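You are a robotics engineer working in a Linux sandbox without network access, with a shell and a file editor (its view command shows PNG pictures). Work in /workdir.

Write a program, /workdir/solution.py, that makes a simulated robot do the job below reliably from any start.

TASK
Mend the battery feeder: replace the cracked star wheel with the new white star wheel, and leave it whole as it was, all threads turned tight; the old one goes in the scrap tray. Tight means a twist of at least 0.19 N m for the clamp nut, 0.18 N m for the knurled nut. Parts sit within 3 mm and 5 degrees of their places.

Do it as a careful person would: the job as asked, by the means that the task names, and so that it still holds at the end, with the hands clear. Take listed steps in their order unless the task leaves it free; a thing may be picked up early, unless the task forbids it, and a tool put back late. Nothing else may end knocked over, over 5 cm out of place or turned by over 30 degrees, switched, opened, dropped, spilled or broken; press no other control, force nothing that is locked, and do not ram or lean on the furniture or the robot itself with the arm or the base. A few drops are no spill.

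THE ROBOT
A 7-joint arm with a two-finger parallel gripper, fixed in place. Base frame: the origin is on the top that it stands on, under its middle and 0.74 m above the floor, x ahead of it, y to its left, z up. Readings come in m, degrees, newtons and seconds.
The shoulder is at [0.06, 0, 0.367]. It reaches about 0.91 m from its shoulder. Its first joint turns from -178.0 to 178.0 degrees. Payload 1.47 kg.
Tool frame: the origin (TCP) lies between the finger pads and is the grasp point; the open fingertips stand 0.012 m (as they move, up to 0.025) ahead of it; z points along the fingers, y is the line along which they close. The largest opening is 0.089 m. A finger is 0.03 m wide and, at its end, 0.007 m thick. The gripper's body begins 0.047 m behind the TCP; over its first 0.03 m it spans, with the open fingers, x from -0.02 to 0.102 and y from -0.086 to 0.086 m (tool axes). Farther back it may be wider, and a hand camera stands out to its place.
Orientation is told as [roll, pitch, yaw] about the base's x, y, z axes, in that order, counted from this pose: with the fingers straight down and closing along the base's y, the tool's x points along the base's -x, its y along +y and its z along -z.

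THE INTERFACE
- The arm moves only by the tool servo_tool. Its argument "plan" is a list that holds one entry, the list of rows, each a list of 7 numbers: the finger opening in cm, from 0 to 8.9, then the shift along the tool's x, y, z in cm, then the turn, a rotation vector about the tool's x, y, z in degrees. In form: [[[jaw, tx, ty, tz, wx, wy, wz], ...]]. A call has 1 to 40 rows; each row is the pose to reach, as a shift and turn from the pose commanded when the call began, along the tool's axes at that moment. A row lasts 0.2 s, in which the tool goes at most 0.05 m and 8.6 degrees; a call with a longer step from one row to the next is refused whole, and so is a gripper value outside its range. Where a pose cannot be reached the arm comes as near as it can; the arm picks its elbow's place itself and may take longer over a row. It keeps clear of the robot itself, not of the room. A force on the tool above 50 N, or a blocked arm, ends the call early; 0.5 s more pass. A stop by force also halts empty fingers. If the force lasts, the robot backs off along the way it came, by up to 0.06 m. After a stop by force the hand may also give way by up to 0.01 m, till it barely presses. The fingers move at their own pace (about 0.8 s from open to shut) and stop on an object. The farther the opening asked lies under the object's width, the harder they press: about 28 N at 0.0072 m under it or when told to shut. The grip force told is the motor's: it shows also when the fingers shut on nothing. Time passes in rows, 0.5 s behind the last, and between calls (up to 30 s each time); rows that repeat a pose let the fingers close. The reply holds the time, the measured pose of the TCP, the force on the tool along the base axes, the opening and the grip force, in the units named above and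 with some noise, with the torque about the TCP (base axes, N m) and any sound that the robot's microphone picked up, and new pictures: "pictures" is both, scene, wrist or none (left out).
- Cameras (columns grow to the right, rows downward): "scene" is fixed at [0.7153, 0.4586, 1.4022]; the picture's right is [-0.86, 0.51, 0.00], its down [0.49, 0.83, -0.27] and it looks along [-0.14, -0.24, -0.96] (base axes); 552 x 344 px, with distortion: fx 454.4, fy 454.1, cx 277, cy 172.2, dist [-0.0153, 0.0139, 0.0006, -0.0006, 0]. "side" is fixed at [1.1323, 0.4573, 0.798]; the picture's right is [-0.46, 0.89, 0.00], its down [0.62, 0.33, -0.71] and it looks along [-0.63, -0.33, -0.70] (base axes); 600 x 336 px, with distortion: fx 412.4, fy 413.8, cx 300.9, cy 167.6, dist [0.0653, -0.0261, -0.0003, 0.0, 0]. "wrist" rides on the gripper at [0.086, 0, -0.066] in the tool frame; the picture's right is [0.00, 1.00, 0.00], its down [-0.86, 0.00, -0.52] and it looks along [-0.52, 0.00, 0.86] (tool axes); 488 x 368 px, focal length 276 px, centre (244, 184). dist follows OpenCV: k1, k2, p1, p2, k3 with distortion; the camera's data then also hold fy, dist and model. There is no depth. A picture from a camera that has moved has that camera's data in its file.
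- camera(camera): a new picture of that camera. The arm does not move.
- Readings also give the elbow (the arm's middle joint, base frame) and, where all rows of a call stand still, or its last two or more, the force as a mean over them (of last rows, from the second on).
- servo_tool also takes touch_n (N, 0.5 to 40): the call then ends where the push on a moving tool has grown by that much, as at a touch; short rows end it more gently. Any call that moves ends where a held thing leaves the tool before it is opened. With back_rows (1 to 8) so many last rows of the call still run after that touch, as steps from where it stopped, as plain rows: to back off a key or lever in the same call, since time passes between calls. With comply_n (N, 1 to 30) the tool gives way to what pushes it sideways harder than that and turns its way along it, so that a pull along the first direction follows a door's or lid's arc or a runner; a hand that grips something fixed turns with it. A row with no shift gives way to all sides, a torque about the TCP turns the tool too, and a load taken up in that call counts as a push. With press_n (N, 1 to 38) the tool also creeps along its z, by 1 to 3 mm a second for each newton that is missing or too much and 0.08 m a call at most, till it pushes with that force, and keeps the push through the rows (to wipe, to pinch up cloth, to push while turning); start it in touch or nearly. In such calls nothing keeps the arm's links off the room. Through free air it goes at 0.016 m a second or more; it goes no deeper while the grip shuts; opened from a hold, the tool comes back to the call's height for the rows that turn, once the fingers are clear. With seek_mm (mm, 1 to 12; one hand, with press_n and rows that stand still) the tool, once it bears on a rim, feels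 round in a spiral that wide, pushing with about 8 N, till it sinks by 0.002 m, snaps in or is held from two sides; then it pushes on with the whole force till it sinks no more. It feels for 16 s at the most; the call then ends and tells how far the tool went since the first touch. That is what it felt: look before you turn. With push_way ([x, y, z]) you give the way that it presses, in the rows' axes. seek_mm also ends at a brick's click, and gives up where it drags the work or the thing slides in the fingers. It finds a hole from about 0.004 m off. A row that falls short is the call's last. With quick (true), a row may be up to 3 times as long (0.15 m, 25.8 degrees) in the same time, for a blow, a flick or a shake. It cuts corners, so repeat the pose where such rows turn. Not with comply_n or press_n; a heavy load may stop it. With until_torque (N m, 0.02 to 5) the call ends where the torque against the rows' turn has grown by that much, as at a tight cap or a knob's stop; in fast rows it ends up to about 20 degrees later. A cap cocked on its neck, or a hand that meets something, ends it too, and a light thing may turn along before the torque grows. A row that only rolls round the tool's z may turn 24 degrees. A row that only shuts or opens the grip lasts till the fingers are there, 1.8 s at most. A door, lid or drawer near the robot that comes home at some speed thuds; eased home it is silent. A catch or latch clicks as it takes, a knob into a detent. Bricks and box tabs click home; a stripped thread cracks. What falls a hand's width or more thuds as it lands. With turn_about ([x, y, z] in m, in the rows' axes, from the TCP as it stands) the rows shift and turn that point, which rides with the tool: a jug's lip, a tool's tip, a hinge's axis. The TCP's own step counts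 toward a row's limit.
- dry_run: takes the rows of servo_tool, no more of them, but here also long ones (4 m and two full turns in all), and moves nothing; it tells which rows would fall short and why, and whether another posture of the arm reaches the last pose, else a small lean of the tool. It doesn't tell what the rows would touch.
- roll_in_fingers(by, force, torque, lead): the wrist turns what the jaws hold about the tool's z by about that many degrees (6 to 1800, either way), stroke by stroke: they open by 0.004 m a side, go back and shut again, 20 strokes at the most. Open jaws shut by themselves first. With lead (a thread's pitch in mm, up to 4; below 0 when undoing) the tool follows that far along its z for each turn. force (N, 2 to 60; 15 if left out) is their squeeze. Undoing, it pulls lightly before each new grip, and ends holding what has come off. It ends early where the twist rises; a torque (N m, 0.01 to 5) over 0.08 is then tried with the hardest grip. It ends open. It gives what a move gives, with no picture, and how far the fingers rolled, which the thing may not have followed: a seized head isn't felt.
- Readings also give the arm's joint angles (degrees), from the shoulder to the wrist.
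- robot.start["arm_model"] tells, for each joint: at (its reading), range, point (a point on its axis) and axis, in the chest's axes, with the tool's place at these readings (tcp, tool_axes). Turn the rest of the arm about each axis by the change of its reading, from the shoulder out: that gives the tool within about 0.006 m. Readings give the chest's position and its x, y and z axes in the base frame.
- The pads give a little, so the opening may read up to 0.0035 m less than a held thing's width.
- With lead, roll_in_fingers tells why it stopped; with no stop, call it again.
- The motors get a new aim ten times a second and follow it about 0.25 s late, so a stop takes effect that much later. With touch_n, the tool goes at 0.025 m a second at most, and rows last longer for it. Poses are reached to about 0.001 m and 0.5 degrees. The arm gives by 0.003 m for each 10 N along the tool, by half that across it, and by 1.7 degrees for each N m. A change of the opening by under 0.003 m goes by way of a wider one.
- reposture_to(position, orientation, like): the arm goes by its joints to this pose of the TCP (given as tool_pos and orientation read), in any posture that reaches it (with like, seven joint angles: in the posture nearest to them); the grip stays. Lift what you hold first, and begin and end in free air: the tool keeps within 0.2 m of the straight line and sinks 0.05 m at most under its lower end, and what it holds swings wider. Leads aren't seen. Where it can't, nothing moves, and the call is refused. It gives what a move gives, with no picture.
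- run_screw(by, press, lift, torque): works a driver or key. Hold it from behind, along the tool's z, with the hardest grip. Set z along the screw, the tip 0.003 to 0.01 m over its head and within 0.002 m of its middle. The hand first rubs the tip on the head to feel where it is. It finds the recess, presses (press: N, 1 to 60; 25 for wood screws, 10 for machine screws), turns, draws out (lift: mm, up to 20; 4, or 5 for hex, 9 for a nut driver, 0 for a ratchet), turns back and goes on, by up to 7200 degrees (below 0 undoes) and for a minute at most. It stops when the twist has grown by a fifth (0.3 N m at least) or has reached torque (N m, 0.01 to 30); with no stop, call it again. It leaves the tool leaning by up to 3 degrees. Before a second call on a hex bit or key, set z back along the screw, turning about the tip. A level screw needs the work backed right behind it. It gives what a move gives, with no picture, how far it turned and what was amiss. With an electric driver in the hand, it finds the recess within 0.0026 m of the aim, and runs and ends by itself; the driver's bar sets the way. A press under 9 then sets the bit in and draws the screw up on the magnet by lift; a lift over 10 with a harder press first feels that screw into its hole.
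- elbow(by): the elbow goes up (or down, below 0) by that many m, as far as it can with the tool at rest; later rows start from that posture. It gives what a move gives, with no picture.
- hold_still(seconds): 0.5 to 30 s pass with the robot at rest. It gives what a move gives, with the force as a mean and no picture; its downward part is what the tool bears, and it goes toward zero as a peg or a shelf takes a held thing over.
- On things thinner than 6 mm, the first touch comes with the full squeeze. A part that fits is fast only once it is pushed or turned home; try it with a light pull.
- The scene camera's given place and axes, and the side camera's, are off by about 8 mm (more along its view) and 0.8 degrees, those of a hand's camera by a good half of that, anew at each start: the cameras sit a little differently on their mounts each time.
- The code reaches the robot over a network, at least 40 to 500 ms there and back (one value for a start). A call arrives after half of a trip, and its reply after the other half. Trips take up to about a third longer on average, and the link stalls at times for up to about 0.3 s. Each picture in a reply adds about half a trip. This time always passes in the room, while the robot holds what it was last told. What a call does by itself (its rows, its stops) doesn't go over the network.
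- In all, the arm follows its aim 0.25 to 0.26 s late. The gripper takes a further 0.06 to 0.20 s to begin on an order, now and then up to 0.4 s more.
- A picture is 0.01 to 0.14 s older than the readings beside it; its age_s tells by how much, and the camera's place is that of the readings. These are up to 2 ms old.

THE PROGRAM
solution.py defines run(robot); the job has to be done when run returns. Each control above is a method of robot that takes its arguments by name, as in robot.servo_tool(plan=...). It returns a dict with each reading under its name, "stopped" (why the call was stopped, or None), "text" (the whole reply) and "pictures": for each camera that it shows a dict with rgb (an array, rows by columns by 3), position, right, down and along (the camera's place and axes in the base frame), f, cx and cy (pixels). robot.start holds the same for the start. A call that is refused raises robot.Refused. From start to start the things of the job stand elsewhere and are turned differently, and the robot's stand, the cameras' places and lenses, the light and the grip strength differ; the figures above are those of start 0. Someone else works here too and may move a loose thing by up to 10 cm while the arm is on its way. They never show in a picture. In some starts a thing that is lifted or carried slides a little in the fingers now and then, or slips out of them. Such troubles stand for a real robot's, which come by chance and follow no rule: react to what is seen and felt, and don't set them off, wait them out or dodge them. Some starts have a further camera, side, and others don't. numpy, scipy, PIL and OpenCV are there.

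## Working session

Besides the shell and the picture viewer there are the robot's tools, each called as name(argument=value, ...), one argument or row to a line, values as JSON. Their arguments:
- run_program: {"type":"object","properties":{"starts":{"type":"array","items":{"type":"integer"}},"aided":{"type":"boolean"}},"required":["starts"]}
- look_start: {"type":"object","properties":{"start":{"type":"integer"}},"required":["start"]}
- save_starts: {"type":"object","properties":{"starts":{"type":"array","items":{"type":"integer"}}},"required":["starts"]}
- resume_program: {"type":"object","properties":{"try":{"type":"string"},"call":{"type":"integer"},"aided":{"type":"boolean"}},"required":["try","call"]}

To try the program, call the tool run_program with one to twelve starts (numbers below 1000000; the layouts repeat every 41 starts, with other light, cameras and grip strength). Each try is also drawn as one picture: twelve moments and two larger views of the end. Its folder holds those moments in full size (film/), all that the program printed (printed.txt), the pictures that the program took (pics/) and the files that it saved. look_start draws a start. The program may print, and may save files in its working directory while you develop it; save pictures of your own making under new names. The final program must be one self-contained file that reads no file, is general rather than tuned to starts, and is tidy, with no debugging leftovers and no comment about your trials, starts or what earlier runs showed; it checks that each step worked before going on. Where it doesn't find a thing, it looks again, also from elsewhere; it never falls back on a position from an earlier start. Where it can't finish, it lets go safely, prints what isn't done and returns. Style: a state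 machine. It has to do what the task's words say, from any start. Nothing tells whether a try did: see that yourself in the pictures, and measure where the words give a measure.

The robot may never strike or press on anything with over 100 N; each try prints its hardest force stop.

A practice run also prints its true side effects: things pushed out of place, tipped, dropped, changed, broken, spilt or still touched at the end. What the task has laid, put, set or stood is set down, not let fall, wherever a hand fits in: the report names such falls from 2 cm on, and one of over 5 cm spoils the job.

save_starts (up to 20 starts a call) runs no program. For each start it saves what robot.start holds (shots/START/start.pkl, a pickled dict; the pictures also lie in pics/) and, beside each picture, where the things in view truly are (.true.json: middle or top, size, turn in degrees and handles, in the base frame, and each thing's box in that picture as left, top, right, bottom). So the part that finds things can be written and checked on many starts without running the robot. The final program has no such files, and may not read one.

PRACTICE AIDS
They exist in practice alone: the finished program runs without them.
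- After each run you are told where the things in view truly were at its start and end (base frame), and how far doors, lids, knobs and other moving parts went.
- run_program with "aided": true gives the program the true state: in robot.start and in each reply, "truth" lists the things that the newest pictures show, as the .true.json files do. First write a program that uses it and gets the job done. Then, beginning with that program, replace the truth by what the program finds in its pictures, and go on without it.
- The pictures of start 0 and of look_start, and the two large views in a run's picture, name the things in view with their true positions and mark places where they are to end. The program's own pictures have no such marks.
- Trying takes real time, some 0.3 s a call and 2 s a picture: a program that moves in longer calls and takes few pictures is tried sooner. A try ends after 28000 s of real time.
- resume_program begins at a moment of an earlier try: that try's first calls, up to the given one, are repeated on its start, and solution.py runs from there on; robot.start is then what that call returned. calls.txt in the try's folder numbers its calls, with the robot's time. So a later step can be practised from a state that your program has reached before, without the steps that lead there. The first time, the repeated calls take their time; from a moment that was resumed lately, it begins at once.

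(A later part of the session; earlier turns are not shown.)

```bash
cd /workdir && ls && ls dev dev/src && wc -l dev/src/*.py solution.py && tail -n 80 solution.py
```

```text
dev
pics
runs
shots
solution.py
start0
trace.txt
v
dev:
base.py
build.sh
calls.py
ed.py
evalbench.py
evalcal.py
evalloc.py
evalmap.py
evalplan.py
evalstray.py
evalsurvey.py
evaltray.py
evalturn.py
fit2.py
fit3.py
fit4.py
fitdims.py
geo.py
layouts.py
locdata.py
mkdrop.py
mont.py
posture.py
rec.py
showlog.py
showmap.py
slips.py
src
straydata.py
tr.sh
traydata.py
twists.py
two.sh

dev/src:
a_geometry.py
b_parts.py
c_vision.py
d_arm.py
e_bench.py
f_job.py
t_posture.py
t_survey.py
x_drop.py
x_drop_old.txt
z_debug.py
   168 dev/src/a_geometry.py
   210 dev/src/b_parts.py
   300 dev/src/c_vision.py
    94 dev/src/d_arm.py
   344 dev/src/e_bench.py
   779 dev/src/f_job.py
    31 dev/src/t_posture.py
    20 dev/src/t_survey.py
    51 dev/src/x_drop.py
    93 dev/src/z_debug.py
  2044 solution.py
  4134 total
    b = job.bench
    d = dict(state=name, call=_N[0], part=nm(job.part), target=job.target, in_hand=job.in_hand, stud=job.stud, lost=[t.name for t in job.lost],
             scrapped=job.scrapped, mount=job.arm.mount, jaw=job.arm.jaw)
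    if b is not None:
        d.update(feeder=b.feeder, places={t.name: p for t, p in b.places.items()}, spots={t.name: p for t, p in b.spots.items()},
                 fitted=[t.name for t in b.fitted], tint=b.table_tint, maps=zlib.compress(_pickle.dumps((b.table, b.fixtures))))
    with open('states.pkl', 'ab') as f: _pickle.dump(d, f)


_give_up = Job.give_up
def _gu(self):
    for name in self.robot.start['pictures']: self.robot.camera(camera=name)
    return _give_up(self)
Job.give_up = _gu

def _restore(job, d):
    import zlib
    T = _THINGS
    B = Bench.__new__(Bench); B.feeder = d['feeder']; B.table_tint = d['tint']; B.local = level_grid((0, 0), B.HALF * B.CELL, B.CELL)
    B.places = {T[n]: p for n, p in d['places'].items()}; B.spots = {T[n]: p for n, p in d['spots'].items()}; B.fitted = {T[n] for n in d['fitted']}
    B.table, B.fixtures = _pickle.loads(zlib.decompress(d['maps']))
    job.bench = B; job.part = T.get(d['part']); job.target = d['target']; job.in_hand = d['in_hand']; job.stud = d['stud']
    job.lost = {T[n] for n in d['lost']}; job.scrapped = d['scrapped']; job.arm.mount = d['mount']; job.arm.jaw = d['jaw']
    return State[d['state'].upper()]

DROP_PLAN={None: ('all', 'seat'), (0.405, 0.074, 0.353): ('all', 'table'), (0.382, 0.174, 0.407): ('all', 'table'), (0.274, 0.336, 0.331): ('all', 'table'), (0.268, 0.325, 0.344): ('all', 'table')}
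DROP_MOST=8
DROP_STOP=0
DROP_SEED=0


# ---- practice: let a part fall soon after it is lifted
_D = dict(rng=None, wait=None, job=None, todo=None, busy=False)
def _arm_drop(job):
    if _D['rng'] is None:
        p = job.robot.start['tool_pos']; _D['rng'] = rng = np.random.default_rng(int(abs(p[0] * 1e4 + p[1] * 1e6)) + DROP_SEED)
        names, targets = DROP_PLAN.get(tuple(np.round(p, 3).tolist()), DROP_PLAN.get(None))
        every = [(q.name, False) for q in TAKE_OFF if 'table' in targets] + [(q.name, True) for q in PUT_ON if 'seat' in targets]
        every = [e for e in every if names == 'all' or e[0] in names]
        _D['todo'] = {every[k] for k in rng.permutation(len(every))[:DROP_MOST]}
    key = job.part.name, job.target == 'seat'
    if key in _D['todo']:
        _D['todo'].remove(key); _D['job'] = job; _D['wait'] = _D['rng'].uniform(0.3, 7)
def _fall(arm, way):
    job = _D['job']; _D['wait'] = None
    rows = [[0, *(100 * way), 0, 0, 0]] + [[100 * (job.part.span + 0.004), *(100 * way * i), 0, 0, 0] for i in (2, 3)]
    arm.reading = arm.robot.servo_tool(plan=[np.array(rows + [rows[-1]] * 6, float).tolist()]); arm.rest(10)
    _t('DROPPED', job.part.name, 'at', _fmt(inverse(job.bench.feeder) @ arm.tool))
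_move, _swing = Arm.move, Arm.swing
def _due(arm, goal, speed):
    if _D['wait'] is None or _D['job'].in_hand is None: _D['wait'] = None; return None
    way = goal[:3, 3] - arm.tool[:3, 3]; n = np.linalg.norm(way); takes = n / speed + 1.2
    if _D['wait'] > takes: _D['wait'] -= takes; return None
    return _D['wait'] / takes, inverse(arm.tool)[:3, :3] @ way / max(n, 1e-6) * min(speed * 0.2, 0.012, n / 6)
def _mv(self, goal, step=0.04, **o):
    due = _due(self, goal, 0.02 if o else step / 0.25)
    if due is None or goal[2, 3] < self.tool[2, 3] - 0.01: return _move(self, goal, step, **o)
    _move(self, shifted(self.tool, 0.8 * due[0] * (goal[:3, 3] - self.tool[:3, 3])), step, **o); _fall(self, due[1])
def _sw(self, goal, like=None, halvings=2):
    due = _due(self, goal, 0.1)
    if due is None: return _swing(self, goal, like, halvings)
    _D['wait'] = None; mid = self.joints + 0.85 * due[0] * (posture(goal) - self.joints)
    _swing(self, arm_frames(mid)[1], mid); _fall(self, due[1])
Arm.move, Arm.swing = _mv, _sw
_lift, _put = Job.lift_clear, Job.put_down
def _lc(self): _arm_drop(self); return _lift(self)
def _pd(self): _arm_drop(self); return _put(self)
Job.lift_clear, Job.put_down = _lc, _pd
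_search = Job.search
def _se(self):
    r = _search(self)
    if self.part in self.bench.places:
        _t('  TRUTH', [(t['centre'], t.get('tilt')) for t in self.arm.reading.get('truth', []) if 'centre' in t and np.linalg.norm(apply(self.bench.places[self.part], self.part.middle) - t['centre']) < 0.025])
    return r
Job.search = _se
_choose = Job.choose
def _ch(self):
    if DROP_STOP == 1 and self.scrapped and not self.lost: return State.DONE
    return _choose(self)
Job.choose = _ch
```

run_program(
  starts=[2,9,14,15,10,11,12,13],
  aided=true,
)

```text
start 2: the program ran to its end; ended at 1543 s after 679 calls; force stops 0; side effects: none; picture: runs/028_start2/film.png
truly, at the start (base frame, m): star wheel middle [0.242, 0.177, 0.011], turned -168.0 degrees; star wheel middle [0.55, 0.28, 0.069], turned 180.0 degrees; clamp disc middle [0.55, 0.28, 0.085], turned 180.0 degrees; guard bar middle [0.55, 0.28, 0.12], turned 180.0 degrees; knurled nut middle [0.652, 0.28, 0.134], turned 180.0 degrees; knurled nut middle [0.448, 0.28, 0.134], turned 180.0 degrees; cracked star wheel middle [0.55, 0.28, 0.031], turned 180.0 degrees; scrap tray top [0.84, 0.2, 0.004], turned 180.0 degrees; leaflet middle [0.437, -0.038, 0.133], turned 177.0 degrees
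truly, at the end (base frame, m): star wheel middle [0.55, 0.28, 0.031], turned -180.0 degrees; star wheel middle [0.55, 0.28, 0.069], turned 180.0 degrees; clamp disc middle [0.55, 0.28, 0.085], turned -162.0 degrees; guard bar middle [0.548, 0.387, 0.005], turned -179.0 degrees; clamp nut middle [0.55, 0.28, 0.102], turned -1.0 degrees; knurled nut middle [0.693, 0.161, 0.01], turned -65.0 degrees; cracked star wheel middle [0.842, 0.2, 0.015], turned 150.0 degrees; scrap tray top [0.84, 0.2, 0.004], turned 180.0 degrees; scrap tray middle [0.84, 0.2, 0.018], turned 180.0 degrees; leaflet middle [0.437, -0.038, 0.133], turned 177.0 degrees
[570] Trouble: the hand has no room to grip the guard bar.
[578] Trouble: the hand has no room to grip the guard bar.
[586] Trouble: the hand has no room to grip the guard bar.
[594] Trouble: the hand has no room to grip the guard bar.
[602] Trouble: the hand has no room to grip the guard bar.
[610] Trouble: the hand has no room to grip the guard bar.
[618] Trouble: the hand has no room to grip the guard bar.
[626] Trouble: the hand has no room to grip the guard bar.
[634] Trouble: the hand has no room to grip the guard bar.
[642] Trouble: the hand has no room to grip the guard bar.
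[650] Trouble: the hand has no room to grip the guard bar.
[658] Trouble: the hand has no room to grip the guard bar.
[666] Trouble: the hand has no room to grip the guard bar.
[674] Trouble: the hand has no room to grip the guard bar.
[679] Not done: the guard bar is not in place; the left knurled nut is not in place; the right knurled nut is not in

start 9: the program ran to its end; ended at 3069 s after 1379 calls; force stops 0; side effects: feeder nut1 on the floor; picture: runs/028_start9/film.png
truly, at the start (base frame, m): star wheel middle [0.053, 0.387, 0.011], turned -15.0 degrees; star wheel middle [0.191, 0.587, 0.069], turned -135.0 degrees; clamp disc middle [0.191, 0.587, 0.085], turned -135.0 degrees; guard bar middle [0.191, 0.587, 0.12], turned -135.0 degrees; knurled nut middle [0.263, 0.659, 0.134], turned -135.0 degrees; knurled nut middle [0.119, 0.515, 0.134], turned -135.0 degrees; cracked star wheel middle [0.191, 0.587, 0.031], turned -135.0 degrees; scrap tray top [0.452, 0.736, 0.004], turned -135.0 degrees; leaflet middle [0.385, 0.298, 0.133], turned -146.0 degrees
truly, at the end (base frame, m): star wheel middle [0.191, 0.587, 0.031], turned -44.0 degrees; star wheel middle [0.191, 0.587, 0.069], turned -135.0 degrees; clamp disc middle [0.191, 0.587, 0.085], turned -122.0 degrees; guard bar middle [0.19, 0.588, 0.12], turned -135.0 degrees; knurled nut middle [0.263, 0.659, 0.134], turned -150.0 degrees; cracked star wheel middle [0.449, 0.727, 0.015], turned -165.0 degrees; scrap tray top [0.452, 0.736, 0.004], turned -135.0 degrees; scrap tray middle [0.452, 0.736, 0.018], turned -135.0 degrees; leaflet middle [0.385, 0.298, 0.133], turned -146.0 degrees
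[587] Trouble: it found no way there; nothing moved.
[612] Trouble: it found no way there; nothing moved.
[751] Trouble: the arm was stopped: stopped in row 4: the force on the tool changed by as much as was asked; the com
[1113] Trouble: the arm was stopped: stopped in row 4: the force on the tool changed by as much as was asked; the com
[1197] Trouble: the arm was stopped: stopped in row 3: the force on the tool changed by as much as was asked; the com
[1285] Trouble: the arm was stopped: stopped in row 3: the force on the tool changed by as much as was asked; the com
[1366] Trouble: the arm was stopped: stopped in row 3: the force on the tool changed by as much as was asked; the com
[1373] Not done: the right knurled nut is not in place.

start 14: the program ran to its end; ended at 989 s after 439 calls; force stops 0; side effects: none; picture: runs/028_start14/film.png
truly, at the start (base frame, m): star wheel middle [0.324, 0.355, 0.011], turned 91.0 degrees; star wheel middle [0.55, 0.28, 0.069], turned 180.0 degrees; clamp disc middle [0.55, 0.28, 0.085], turned 180.0 degrees; guard bar middle [0.55, 0.28, 0.12], turned 180.0 degrees; clamp nut middle [0.55, 0.28, 0.102], turned 180.0 degrees; knurled nut middle [0.652, 0.28, 0.134], turned 180.0 degrees; knurled nut middle [0.448, 0.28, 0.134], turned 180.0 degrees; cracked star wheel middle [0.55, 0.28, 0.031], turned 180.0 degrees; scrap tray top [0.84, 0.2, 0.004], turned 180.0 degrees
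truly, at the end (base frame, m): star wheel middle [0.55, 0.28, 0.031], turned 91.0 degrees; spacer ring middle [0.55, 0.28, 0.05], turned -178.0 degrees; star wheel middle [0.494, 0.163, 0.021], turned -161.0 degrees; clamp disc middle [0.5, 0.15, 0.005], turned -150.0 degrees; guard bar middle [0.55, 0.422, 0.005], turned -180.0 degrees; clamp nut middle [0.432, 0.153, 0.011], turned -137.0 degrees; knurled nut middle [0.701, 0.17, 0.01], turned -111.0 degrees; knurled nut middle [0.386, 0.438, 0.01], turned -5.0 degrees; cracked star wheel middle [0.842, 0.2, 0.015], turned 150.0 degrees; scrap tray top [0.84, 0.2, 0.004], turned 180.0 degrees; leaflet middle [0.484, -0.015, 0.133], turned -164.0 degrees; scrap tray middle [0.84, 0.2, 0.018], turned 180.0 degrees
[345] Trouble: the fingers did not get the blue star wheel.
[360] Trouble: the fingers did not get the blue star wheel.
[375] Trouble: the fingers did not get the blue star wheel.
[390] Trouble: the fingers did not get the blue star wheel.
[405] Trouble: the fingers did not get the blue star wheel.
[419] Trouble: the fingers did not get the blue star wheel.
[434] Trouble: the fingers did not get the blue star wheel.
[439] Not done: the blue star wheel is not in place; the clamp disc is not in place; the clamp nut is not in place;

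start 15: the program ran to its end; ended at 1573 s after 749 calls; force stops 0; side effects: none; picture: runs/028_start15/film.png
truly, at the start (base frame, m): star wheel middle [0.284, 0.12, 0.011], turned -51.0 degrees; star wheel middle [0.55, 0.18, 0.069], turned 180.0 degrees; clamp disc middle [0.55, 0.18, 0.085], turned 180.0 degrees; guard bar middle [0.55, 0.18, 0.12], turned 180.0 degrees; clamp nut middle [0.55, 0.18, 0.102], turned 180.0 degrees; knurled nut middle [0.652, 0.18, 0.134], turned 180.0 degrees; knurled nut middle [0.448, 0.18, 0.134], turned 180.0 degrees; cracked star wheel middle [0.55, 0.18, 0.031], turned 180.0 degrees; scrap tray top [0.84, 0.1, 0.004], turned 180.0 degrees
truly, at the end (base frame, m): star wheel middle [0.55, 0.18, 0.031], turned -90.0 degrees; star wheel middle [0.55, 0.18, 0.069], turned -180.0 degrees; clamp disc middle [0.55, 0.179, 0.085], turned 180.0 degrees; guard bar middle [0.551, 0.18, 0.12], turned 180.0 degrees; clamp nut middle [0.55, 0.18, 0.102], turned 1.0 degrees; knurled nut middle [0.644, 0.144, 0.027], turned 19.0 degrees; knurled nut middle [0.386, 0.067, 0.01], turned -23.0 degrees; cracked star wheel middle [0.839, 0.098, 0.015], turned 165.0 degrees; scrap tray top [0.84, 0.1, 0.004], turned 180.0 degrees; scrap tray middle [0.84, 0.1, 0.018], turned 180.0 degrees; leaflet middle [0.521, -0.145, 0.133], turned -174.0 degrees
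[632] Trouble: the hand has no room to grip the left knurled nut.
[640] Trouble: the hand has no room to grip the left knurled nut.
[648] Trouble: the hand has no room to grip the left knurled nut.
[656] Trouble: the hand has no room to grip the left knurled nut.
[664] Trouble: the hand has no room to grip the left knurled nut.
[672] Trouble: the hand has no room to grip the left knurled nut.
[680] Trouble: the hand has no room to grip the left knurled nut.
[688] Trouble: the hand has no room to grip the left knurled nut.
[696] Trouble: the hand has no room to grip the left knurled nut.
[704] Trouble: the hand has no room to grip the left knurled nut.
[712] Trouble: the hand has no room to grip the left knurled nut.
[720] Trouble: the hand has no room to grip the left knurled nut.
[728] Trouble: the hand has no room to grip the left knurled nut.
[736] Trouble: the hand has no room to grip the left knurled nut.
[744] Trouble: the hand has no room to grip the left knurled nut.
[749] Not done: the left knurled nut is not in place; the right knurled nut is not in place.

start 10: the program ran to its end; ended at 795 s after 340 calls; force stops 0; side effects: feeder washer is still touched; picture: runs/028_start10/film.png
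truly, at the start (base frame, m): star wheel middle [0.28, 0.201, 0.011], turned -152.0 degrees; star wheel middle [0.5, 0.13, 0.069], turned 180.0 degrees; clamp disc middle [0.5, 0.13, 0.085], turned 180.0 degrees; guard bar middle [0.5, 0.13, 0.12], turned 180.0 degrees; clamp nut middle [0.5, 0.13, 0.102], turned 180.0 degrees; knurled nut middle [0.602, 0.13, 0.134], turned -180.0 degrees; knurled nut middle [0.398, 0.13, 0.134], turned 180.0 degrees; cracked star wheel middle [0.5, 0.13, 0.031], turned 180.0 degrees; scrap tray top [0.79, 0.05, 0.004], turned -180.0 degrees; leaflet middle [0.387, -0.166, 0.133], turned -170.0 degrees
truly, at the end (base frame, m): star wheel middle [0.28, 0.201, 0.011], turned -152.0 degrees; star wheel middle [0.5, 0.13, 0.069], turned -180.0 degrees; clamp disc middle [0.5, 0.13, 0.243], turned 179.0 degrees; guard bar middle [0.481, 0.275, 0.005], turned 168.0 degrees; clamp nut middle [0.382, 0.0, 0.011], turned -104.0 degrees; knurled nut middle [0.533, 0.0, 0.01], turned -62.0 degrees; knurled nut middle [0.326, 0.065, 0.01], turned 59.0 degrees; cracked star wheel middle [0.5, 0.13, 0.031], turned -180.0 degrees; scrap tray top [0.79, 0.05, 0.004], turned -180.0 degrees; leaflet middle [0.387, -0.166, 0.133], turned -170.0 degrees; scrap tray middle [0.79, 0.05, 0.018], turned -180.0 degrees
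[246] Trouble: the clamp disc is not to be seen.
[257] Trouble: the fingers did not get the blue star wheel.
[265] Trouble: the fingers did not get the blue star wheel.
[275] Trouble: the fingers did not get the blue star wheel.
[285] Trouble: the fingers did not get the blue star wheel.
[295] Trouble: the fingers did not get the blue star wheel.
[305] Trouble: the fingers did not get the blue star wheel.
[315] Trouble: the fingers did not get the blue star wheel.
[325] Trouble: the fingers did not get the blue star wheel.
[335] Trouble: the fingers did not get the blue star wheel.
[340] Not done: the cracked star wheel is not in the scrap tray; the white star wheel is not in place; the clamp dis

start 11: the program ran to its end; ended at 1393 s after 668 calls; force stops 0; side effects: none; picture: runs/028_start11/film.png
truly, at the start (base frame, m): star wheel middle [0.174, 0.335, 0.011], turned -1.0 degrees; star wheel middle [0.4, 0.23, 0.069], turned 180.0 degrees; clamp disc middle [0.4, 0.23, 0.085], turned 180.0 degrees; guard bar middle [0.4, 0.23, 0.12], turned 180.0 degrees; knurled nut middle [0.502, 0.23, 0.134], turned -180.0 degrees; knurled nut middle [0.298, 0.23, 0.134], turned 180.0 degrees; cracked star wheel middle [0.4, 0.23, 0.031], turned 180.0 degrees; scrap tray top [0.69, 0.15, 0.004], turned -180.0 degrees; leaflet middle [0.504, -0.082, 0.133], turned -179.0 degrees
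truly, at the end (base frame, m): star wheel middle [0.174, 0.335, 0.011], turned -1.0 degrees; star wheel middle [0.4, 0.23, 0.07], turned 180.0 degrees; clamp disc middle [0.453, 0.23, 0.07], turned 18.0 degrees; guard bar middle [0.402, 0.369, 0.005], turned 178.0 degrees; clamp nut middle [0.482, 0.104, 0.011], turned 3.0 degrees; knurled nut middle [-0.142, 0.395, 0.012], turned -170.0 degrees; knurled nut middle [0.232, 0.258, 0.01], turned -46.0 degrees; cracked star wheel middle [0.4, 0.23, 0.031], turned 180.0 degrees; scrap tray top [0.69, 0.15, 0.004], turned -180.0 degrees; leaflet middle [0.504, -0.082, 0.133], turned -179.0 degrees
[164] Trouble: it found no way there; nothing moved.
[173] Trouble: it found no way there; nothing moved.
[286] Trouble: the clamp disc is not to be seen.
[344] Trouble: the blue star wheel is not to be seen.
[348] Trouble: the spacer is not where it was.
[567] Trouble: the hand has no room to grip the spacer.
[574] Trouble: the cracked star wheel is not where it was.
[657] Trouble: the clamp disc is not to be seen.
[662] Not done: the cracked star wheel is not in the scrap tray; the white star wheel is not in place; the spacer is

start 12: the program ran to its end; ended at 1078 s after 514 calls; force stops 0; side effects: none; picture: runs/028_start12/film.png
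truly, at the start (base frame, m): star wheel middle [0.307, 0.362, 0.011], turned 135.0 degrees; star wheel middle [0.55, 0.28, 0.069], turned 180.0 degrees; clamp disc middle [0.55, 0.28, 0.085], turned 180.0 degrees; guard bar middle [0.55, 0.28, 0.12], turned 180.0 degrees; knurled nut middle [0.652, 0.28, 0.134], turned 180.0 degrees; knurled nut middle [0.448, 0.28, 0.134], turned 180.0 degrees; cracked star wheel middle [0.55, 0.28, 0.031], turned 180.0 degrees; scrap tray top [0.84, 0.2, 0.004], turned 180.0 degrees; leaflet middle [0.406, 0.027, 0.133], turned -165.0 degrees
truly, at the end (base frame, m): star wheel middle [0.307, 0.362, 0.011], turned 135.0 degrees; star wheel middle [0.55, 0.28, 0.069], turned 180.0 degrees; clamp disc middle [0.664, 0.152, 0.005], turned 161.0 degrees; guard bar middle [0.605, 0.387, 0.005], turned 180.0 degrees; clamp nut middle [0.386, 0.44, 0.011], turned 119.0 degrees; knurled nut middle [0.711, 0.092, 0.012], turned -57.0 degrees; knurled nut middle [0.44, 0.425, 0.01], turned -89.0 degrees; cracked star wheel middle [0.55, 0.28, 0.031], turned 180.0 degrees; scrap tray top [0.84, 0.2, 0.004], turned -180.0 degrees; leaflet middle [0.406, 0.027, 0.133], turned -165.0 degrees; scrap tray middle [0.84, 0.2, 0.018], turned -180.0 degrees
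[119] Trouble: the hand has no room to grip the left knurled nut.
[312] Trouble: the blue star wheel is not to be seen.
[316] Trouble: the spacer is not where it was.
[442] Trouble: the arm was stopped: stopped in row 4: the force on the tool changed by as much as was asked; the com
[451] Trouble: the cracked star wheel is not where it was.
[509] Trouble: the blue star wheel is not to be seen.
[514] Not done: the cracked star wheel is not in the scrap tray; the white star wheel is not in place; the spacer is

start 13: the program ran to its end; ended at 2016 s after 859 calls; force stops 0; side effects: feeder nut1 on the floor; picture: runs/028_start13/film.png
truly, at the start (base frame, m): star wheel middle [0.076, 0.319, 0.011], turned -130.0 degrees; star wheel middle [0.191, 0.516, 0.069], turned -135.0 degrees; clamp disc middle [0.191, 0.516, 0.085], turned -135.0 degrees; guard bar middle [0.191, 0.516, 0.12], turned -135.0 degrees; knurled nut middle [0.263, 0.588, 0.134], turned -135.0 degrees; knurled nut middle [0.119, 0.444, 0.134], turned -135.0 degrees; cracked star wheel middle [0.191, 0.516, 0.031], turned -135.0 degrees; scrap tray top [0.452, 0.665, 0.004], turned -135.0 degrees; leaflet middle [0.441, 0.262, 0.133], turned -136.0 degrees
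truly, at the end (base frame, m): star wheel middle [0.076, 0.319, 0.011], turned -130.0 degrees; spacer ring middle [0.191, 0.516, 0.05], turned -130.0 degrees; star wheel middle [0.314, 0.405, 0.011], turned -136.0 degrees; clamp disc middle [0.271, 0.517, 0.019], turned -47.0 degrees; guard bar middle [0.088, 0.615, 0.005], turned 46.0 degrees; clamp nut middle [-0.14, 0.404, 0.011], turned 76.0 degrees; knurled nut middle [0.254, 0.307, 0.01], turned 57.0 degrees; knurled nut middle [-0.197, 0.713, -0.728], turned 53.0 degrees; cracked star wheel middle [0.191, 0.517, 0.031], turned -135.0 degrees; scrap tray top [0.452, 0.665, 0.004], turned -135.0 degrees; scrap tray middle [0.452, 0.665, 0.018], turned -135.0 degrees; leaflet middle [0.441, 0.262, 0.133], turned -136.0 degrees
[196] Trouble: the right knurled nut is not to be seen.
[389] Trouble: it found no way there; nothing moved.
[390] Trouble: it found no way there; nothing moved.
[399] Trouble: it found no way there; nothing moved.
[429] Trouble: the hand has no room to grip the clamp disc.
[457] Trouble: the fingers did not get the blue star wheel.
[589] Trouble: the spacer is not to be seen.
[620] Trouble: it found no way there; nothing moved.
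[716] Trouble: the clamp nut is not to be seen.
[840] Trouble: the clamp nut is not to be seen.
[845] Not done: the cracked star wheel is not in the scrap tray; the white star wheel is not in place; the spacer is
```

```bash
cd /workdir && cat dev/src/a_geometry.py dev/src/b_parts.py
```

```text
"""Mend the battery feeder: strip it, scrap the cracked star wheel, rebuild it with the white one.

The hand camera is calibrated on the feeder. Every part is measured by fitting its edges to a
picture, both before it is gripped and while it is held. A state machine drives the steps.
Lengths are in m and angles in degrees. A pose is a 4 x 4 matrix.
"""
from collections import Counter
from contextlib import contextmanager, suppress
from copy import copy
from enum import Enum, auto
from functools import cache, partial
from itertools import islice, product
from operator import itemgetter

import cv2
import numpy as np
from scipy.spatial.transform import Rotation

MM = 0.001
UP = np.array([0.0, 0.0, 1.0])


# ---------------------------------------------------------------- poses

def pose(place=(0, 0, 0), turn=(0, 0, 0)):
    """The pose with this origin and this rotation vector."""
    result = np.eye(4)
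    result[:3, :3] = Rotation.from_rotvec(turn, degrees=True).as_matrix()
    result[:3, 3] = place
    return result


def upright(x, y, z=0.0, yaw=0.0):
    return pose((x, y, z), (0, 0, yaw))


def inverse(frame):
    return np.linalg.inv(frame)


def apply(frame, points):
    return np.asarray(points, float) @ frame[:3, :3].T + frame[:3, 3]


def shifted(frame, by):
    """The pose moved along the base axes."""
    return pose(by) @ frame


def turn_of(frame):
    return Rotation.from_matrix(frame[:3, :3]).as_rotvec(degrees=True)


def bearing(vector):
    return float(np.degrees(np.arctan2(vector[1], vector[0])))


def yaw_of(frame):
    return bearing(frame[:3, 0])


def lean_of(frame):
    return float(np.degrees(np.arccos(np.clip(frame[2, 2], -1, 1))))


def wrap(angle, period=360.0):
    return (angle + period / 2) % period - period / 2


def gap(one, other):
    """Level distance between the origins of two poses."""
    return float(np.linalg.norm(one[:2, 3] - other[:2, 3]))


# ---------------------------------------------------------------- shapes

def ring(radius, lobes=0, depth=0.0, count=72):
    """A round outline; with lobes, one that dips by depth between them."""
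    angle = np.linspace(0, 2 * np.pi, count, endpoint=False)
    reach = radius - depth * (1 - np.cos(lobes * angle)) / 2
    return np.stack([reach * np.cos(angle), reach * np.sin(angle)], 1)


def box(length, width):
    return np.array([[1, -1], [1, 1], [-1, 1], [-1, -1]]) * [length / 2, width / 2]


def star(tip, corner, floor, half):
    """A wheel with eight straight pockets, the first one on the x axis."""
    sector = np.array([[corner, -half, 0], [floor, -half, 0], [floor, half, 0], [corner, half, 0],
                       [tip * np.cos(np.pi / 8), tip * np.sin(np.pi / 8), 0]])
    return np.vstack([apply(upright(0, 0, 0, 45 * k), sector)[:, :2] for k in range(8)])


class Solid:
    """An upright prism, or a hole of that shape. Sizes are given in mm.

    Its edges are looked for in pictures if it is traced; if it is plain, only its silhouette is.
    """
    CELL = 0.5 * MM

    def __init__(self, outline, foot, top, at=(0, 0), hole=False, step=2.0, traced=True, plain=False):
        self.outline = (outline + at) * MM
        self.foot, self.top = foot * MM, top * MM
        self.corners = np.array([(*corner, z) for z in (self.foot, self.top) for corner in self.outline])
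        self.hole, self.step, self.traced, self.plain = hole, step, traced, plain
        points, normals = [], []
        for start, end in zip(self.outline, np.roll(self.outline, -1, 0)):
            length = np.linalg.norm(end - start)
            count = max(1, round(length / (step * MM)))
            along = (end - start) / length
            points += [start + along * length * (k + 0.5) / count for k in range(count)]
            normals += [[along[1], -along[0]]] * count
        self.points, self.normals = np.array(points), np.array(normals) * (-1 if hole else 1)
        self.origin = self.outline.min(0) - 6 * MM
        size = ((self.outline.max(0) - self.origin + 6 * MM) / self.CELL).astype(int)
        inside = np.zeros(size[::-1], np.uint8)
        cells = np.round((self.outline - self.origin) / self.CELL * 16).astype(np.int32)
        cv2.fillPoly(inside, [cells], 1, shift=4)
        self.depth = self.CELL * (cv2.distanceTransform(inside, cv2.DIST_L2, 5)
                                  - cv2.distanceTransform(1 - inside, cv2.DIST_L2, 5))

    def covers(self, xy, margin=0.0):
        cell = np.round((xy - self.origin) / self.CELL).astype(int)
        column = np.clip(cell[..., 0], 0, self.depth.shape[1] - 1)
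        row = np.clip(cell[..., 1], 0, self.depth.shape[0] - 1)
        return self.depth[row, column] > -margin

    def hides(self, points, eye, margin):
        """Which of the points lie behind this solid, as seen from the eye."""
        levels = np.linspace(self.foot, self.top, 2 + int((self.top - self.foot) / (3 * MM)))
        ray = eye - points
        share = (levels - points[:, 2:]) / (ray[:, 2:] + 1e-9)
        crossing = points[:, None, :2] + share[..., None] * ray[:, None, :2]
        ahead = (share > 0) & (share < 1) & (np.abs(levels - points[:, 2:]) > 1.5 * MM)
        return (self.covers(crossing, margin) & ahead).any(1)

    def edges(self, eye, focal):
        """Points, tangents and weights of the rims that show clearly from the eye."""
        near, far = (self.top, self.foot) if eye[2] > self.top else (self.foot, self.top)
        sight = eye - np.c_[self.points, np.full(len(self.points), near)]
        distance = np.linalg.norm(sight, axis=1)
        wall = (sight[:, :2] * self.normals).sum(1) * (self.top - self.foot) * focal / distance ** 2
        tangents = np.c_[-self.normals[:, 1], self.normals[:, 0], np.zeros(len(wall))]
        rims = [(near, wall < 0.5, 1.0), (near, wall > 3, 0.4), (far, wall > 3, 0.4)]
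        if self.hole:
            rims = [(near, np.isfinite(wall), 0.4)]
        if self.plain:
            rims = [(near, wall <= 0, 1.0), (far, wall > 0, 1.0)]
        return np.vstack([np.c_[self.points, np.full(len(wall), z), tangents,
                                np.full(len(wall), weight)][shown] for z, shown, weight in rims])


def mounted(solid, frame):
    """The solid, moved to a pose that is only shifted."""
    return Solid(solid.outline / MM, (solid.foot + frame[2, 3]) / MM, (solid.top + frame[2, 3]) / MM,
                 frame[:2, 3] / MM, step=solid.step, traced=solid.traced)


def hidden(points, eye, shape, frame, margin):
    """Which points of the base frame a shape at this pose hides from the eye."""
    local = inverse(frame)
    points, eye = apply(local, points), apply(local, eye)
    result = np.zeros(len(points), bool)
    for solid in shape:
        if not solid.hole:
            result |= solid.hides(points, eye, margin)
    return result


# ---------------------------------------------------------------- the feeder and its parts

class Thing:
    """A loose thing. Its frame lies at the middle of its foot.

    colour: bounds on its lightness, redness and blueness as against the table's;
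    period: the turn after which it fits the same again (0 if it is round).
    """

    def __init__(self, name, shape, colour, period):
        self.name, self.shape, self.colour, self.period = name, shape, np.array(colour), period
        self.radius = float(np.linalg.norm(shape[0].outline, axis=1).max())

    def yaws(self):
        """Enough turns to try when looking for its outline."""
        period = 45 if self.shape is WHEEL_SHAPE else self.period or 1
        return np.arange(0, period, np.clip(np.degrees(3 * MM / self.radius), 2.5, 6))


class Part(Thing):
    """A part of the feeder. Sizes are given in mm.

    seat: its place (x, z) on the feeder; span: its width between the fingers; tips: how far
    over its foot the fingertips go; pitch: the pitch of its thread, if it has one.
    """

    def __init__(self, name, shape, colour, period, seat, span, tips, pitch=0.0):
        super().__init__(name, shape, colour, period)
        self.span, self.tips, self.pitch = span * MM, tips * MM, pitch * MM
        self.seat = upright(seat[0] * MM, 0, seat[1] * MM)
        self.stud_top = (135 if seat[1] > 100 else 98) * MM
        self.opening = self.span + 14 * MM
        self.hull = np.array([(*point, z) for solid in shape if not solid.hole
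                              for point in solid.points[::3] for z in (solid.foot, solid.top)])
        self.middle = self.hull[:, 2].max() / 2 * UP
        self.small = self.radius < 0.05
        self.tilts = (8,) if shape is BAR_SHAPE else (0, 12, -12, 22, -22, 32, 42)    # of the hand that grips it

    def attitudes(self):
        """The ways in which it may lie after a fall, as poses with its middle at the origin."""
        most = 180 if self.pitch else 90 if self.small else 30
        spins = self.yaws()[::4 if self.pitch else 2]
        for lean in range(0, most + 1, 15):
            count = max(1, round(16 * np.sin(np.radians(lean))))
            for way, spin in product(np.arange(count) * 360 / count, spins):
                tipped = pose(turn=apply(upright(0, 0, 0, way), (0, lean, 0)))
                yield tipped @ pose(-self.middle, (0, 0, spin))

    def grip(self, yaw, tilt=0.0):
        """The tool's pose in the part's frame when it holds the part."""
        sine, cosine = np.sin(np.radians(tilt)), np.cos(np.radians(tilt))
        z = self.tips + fingertip(self.span) * cosine + 15 * MM * abs(sine)
        return upright(0, 0, 0, yaw) @ hand(10 * MM * sine, 0, z, 0, tilt)

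    def pinch(self, point, yaw, tilt, slide=0.0):
        """The tool's pose with its fingertips just past a point, which lies slide off their middle."""
        return hand(*point, yaw, tilt) @ pose((slide, 0, 4 * MM - fingertip(self.span)))


FRAME = [Solid(box(249.4, 149.4), 0, 12.5, step=3), Solid(ring(17, count=24), 12, 20, traced=False),
         Solid(box(12, 12), 20, 98, traced=False)]
FRAME += [Solid(ring(4.6, count=16), 12.5, 17.4, (x, y)) for x in (-112, 112) for y in (-62, 62)]
FRAME += [Solid(ring(radius, count=16), foot, top, (x, 0), traced=False)
          for x in (-102, 102) for radius, foot, top in ((9, 12, 115), (3, 115, 135))]

WHEEL_SHAPE = [Solid(star(64.9, 62.35, 48, 13.8), 0.3, 7.5), Solid(ring(17.6, count=48), 7.5, 22),
               Solid(box(12.6, 12.6), 0, 22, hole=True, step=1)]
NUT_SHAPE = [Solid(ring(13.95, 18, 0.63, 108), 8, 18.3), Solid(ring(7, count=24), 0, 8, traced=False)]
KNOB_SHAPE = [Solid(ring(18.6, 6, 3.7), 9.2, 21.3), Solid(ring(8, count=24), 0, 9, traced=False)]
DISC_SHAPE = [Solid(ring(21), 0.8, 9.6), Solid(ring(4.8, count=16), 0, 9.8, hole=True)]
SPACER_SHAPE = [Solid(ring(18.8), 1.2, 15.6), Solid(ring(9, count=24), 0, 15.6, hole=True)]
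BAR_SHAPE = [Solid(box(235.8, 48), 0.3, 9.5, step=3)]
BAR_SHAPE += [Solid(ring(3.4, count=16), 0, 9.8, (x, 0), hole=True) for x in (-102, 102)]
BAR_BERTH = BAR_SHAPE + [Solid(box(30, 76), 0, 9.5)]    # with room for the fingers

TRAY_FLOOR = 4 * MM
TRAY_BLOCK = [Solid(box(199, 179), 0.5, 35, step=3, plain=True)]
TRAY_SHAPE = [Solid(box(200, 180), 0, 4)]
TRAY_SHAPE += [Solid(box(*size), 0, 35, at) for side in (-1, 1)
               for size, at in (((200, 3), (0, side * 88.5)), ((3, 180), (side * 98.5, 0)))]

TAN = [(-0.9, 0.7), (-0.1, 0.2), (-0.6, -0.08)]
PALE = [(0.0, 2.0), (-0.25, 0.0), (0.03, 0.4)]
AZURE = [(-2.0, 1.0), (-2.0, -0.25), (0.35, 2.0)]
GOLD = [(-1.5, 1.0), (-0.15, 0.5), (-3.0, -0.35)]
BLACK = [(-4.0, -0.3), (-0.35, 0.1), (-0.1, 0.5)]
STEEL = [(-0.9, 2.0), (-0.35, 0.02), (-0.08, 0.5)]
RED = [(-2.5, 0.3), (0.35, 2.5), (-0.3, 0.6)]

TRAY = Thing("scrap tray", TRAY_SHAPE, RED, 180)
CRACKED = Part("cracked star wheel", WHEEL_SHAPE, TAN, 90, (0, 20), 36, 10)
WHITE = Part("white star wheel", WHEEL_SHAPE, PALE, 90, (0, 20), 36, 10)
SPACER = Part("spacer", SPACER_SHAPE, BLACK, 0, (0, 42), 38, 3)
BLUE = Part("blue star wheel", WHEEL_SHAPE, AZURE, 90, (0, 58), 36, 10)
DISC = Part("clamp disc", DISC_SHAPE, GOLD, 0, (0, 80), 42, 1.8)
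KNOB = Part("clamp nut", KNOB_SHAPE, BLACK, 60, (0, 90.5), 36, 5, pitch=1.25)
BAR = Part("guard bar", BAR_SHAPE, GOLD, 180, (0, 115), 48, 1.2)
LEFT_NUT = Part("left knurled nut", NUT_SHAPE, STEEL, 20, (-102, 125), 28, 3.5, pitch=1.0)
RIGHT_NUT = Part("right knurled nut", NUT_SHAPE, STEEL, 20, (102, 125), 28, 3.5, pitch=1.0)

TAKE_OFF = [RIGHT_NUT, LEFT_NUT, BAR, KNOB, DISC, BLUE, SPACER, CRACKED]
PUT_ON = [WHITE, SPACER, BLUE, DISC, KNOB, BAR, LEFT_NUT, RIGHT_NUT]
WHOLE_FEEDER = FRAME + [mounted(solid, part.seat) for part in TAKE_OFF for solid in part.shape
                        if not solid.hole and part in (BAR, BLUE, CRACKED)]
WHOLE_FEEDER += [Solid(ring(21, count=24), 42, 113, traced=False)]
WHOLE_FEEDER += [Solid(ring(14, count=24), 125, 144, (x, 0), traced=False) for x in (-102, 102)]


# ---------------------------------------------------------------- the robot's build

SHOULDER = np.array([0.06, 0.0, 0.367])
DOWN = np.diag([-1.0, 1.0, -1.0, 1.0])
LINKS = np.array([[0.0525, 0, 0.293], [-0.0775, 0, 0.3425], [-0.076, 0, 0.2468]])    # upper arm to TCP
WIDEST = 0.089
CAMERA = np.array([0.086, 0.0, -0.066])                                              # in the tool's frame
FOREARM = np.array([(x, y, z) for radius, z in ((30, 65), (55, 45), (72, 0), (72, -50), (72, -100), (72, -150))
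                    for x, y in ring(radius, count=16)]) * MM                          # from the wrist joint
STAND = [Solid(box(300, 370), 0, 110, (0, 38)), Solid(ring(55), 0, 280, (60, 0)),
         Solid(ring(45), 0, 1000, (-90, 170))]


def fingertip(width):
    """How far the fingertips stand ahead of the TCP at this opening."""
    return float(np.sqrt(0.055 ** 2 - (0.035465 - (0.0889 - width) / 2) ** 2) - 0.030039)


def finger_sections(width, side):
    """Corners of a finger's blade and of its links, in the tool's frame."""
    profiles = [[(0, 0), (8, 0), (16, 42), (0, 42)], [(0, 42), (24, 40), (55, 62), (5, 62)]]
    return [np.array([[x * MM, side * (width / 2 + out * MM), fingertip(width) - back * MM]
                      for x in (-15, 15) for out, back in profile]) for profile in profiles]


@cache
def hand_points(width):
    """Points on the underside of the fingers, the gripper's body, the camera and the wrist."""
    tip, half = fingertip(width) / MM, width / 2 / MM
    fingers = [(x, side * (half + out), tip - back) for x in (-15, -5, 5, 15) for side in (-1, 1)
               for out, back in ((1, 0), (8, 0), (13, 20), (24, 38), (34, 50), (44, 62))]
    body = [(x, y, -47) for x in range(-20, 41, 10) for y in range(-60, 61, 10)]
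    camera = [(x, y, -47) for x in range(42, 103, 10) for y in range(-24, 25, 12)]
    wrist = [(x, y, -z) for z in (100, 150, 200) for x, y in ring(60, count=24)]
    return np.array(fingers + body + camera + wrist) * MM


def hand(x, y, z, yaw, tilt=0.0):
    """The tool pointing down, its camera opposite to yaw; tilt raises the camera's side."""
    return upright(x, y, z, yaw) @ DOWN @ pose(turn=(0, tilt, 0))


def hand_yaw(tool):
    return bearing(tool[:3, 1]) - 90


def azimuth(place):
    return bearing(np.asarray(place)[:2] - SHOULDER[:2])


def wrist_angle(tool):
    """About what the last joint reads with the tool at this pose."""
    return wrap(azimuth(tool[:3, 3]) - hand_yaw(tool) - 180)


def hand_at(x, y, z, wrist):
    return hand(x, y, z, azimuth((x, y)) - 180 - wrist)


def polar(reach, swing):
    """The level place at this distance and bearing from the shoulder."""
    return apply(upright(*SHOULDER[:2], 0, swing), (reach, 0, 0))[:2]


def arm_frames(joints):
    """The poses of the forearm's end and of the tool at these joint angles."""
    frames = [pose(SHOULDER)]
    for link, axes, angles in zip(LINKS, ("ZYZ", "Y", "ZY"), (joints[:3], joints[3], joints[4:6])):
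        turn = Rotation.from_euler(axes, angles, degrees=True).as_rotvec(degrees=True)
        frames.append(frames[-1] @ pose(turn=turn) @ pose(link))
    return frames[2], frames[3] @ upright(0, 0, 0, joints[6] + 180)


def posture(tool):
    """The joint angles that come nearest to this pose with the elbow straight up."""
    upper, fore = np.linalg.norm(LINKS[:2], axis=1)
    slants = np.arctan2(LINKS[:2, 0], LINKS[:2, 2])
    along = tool[:3, 2]
    flange = tool[:3, 3] - LINKS[2, 2] * along - SHOULDER
    hinge = np.array([-flange[1], flange[0], 0])
    for _ in range(4):
        offset = np.cross(hinge, along)
        offset /= np.linalg.norm(offset)
        wrist = flange - LINKS[2, 0] * offset
        level, span = np.hypot(*wrist[:2]), np.linalg.norm(wrist)
        bend = np.arccos(np.clip((span ** 2 - upper ** 2 - fore ** 2) / (2 * upper * fore), -1, 1))
        lift = np.arctan2(level, wrist[2]) - np.arctan2(fore * np.sin(bend), upper + fore * np.cos(bend))
        pitch = lift + bend - slants[1]
        normal = np.array([-wrist[1], wrist[0], 0]) / level
        forearm = np.r_[np.sin(pitch) * wrist[:2] / level, np.cos(pitch)]
        hinge = np.cross(forearm, along)
        hinge = np.copysign(1, hinge @ normal) * hinge + 0.04 * normal
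        hinge /= np.linalg.norm(hinge)

    def angle(start, end, axis):
        return np.arctan2(np.cross(start, end) @ axis, start @ end)

    return np.degrees([np.arctan2(wrist[1], wrist[0]), lift - slants[0], 0, pitch - lift + slants[0],
                       angle(normal, hinge, forearm), angle(forearm, along, hinge),
                       angle(-offset, tool[:3, 0], along)])
```

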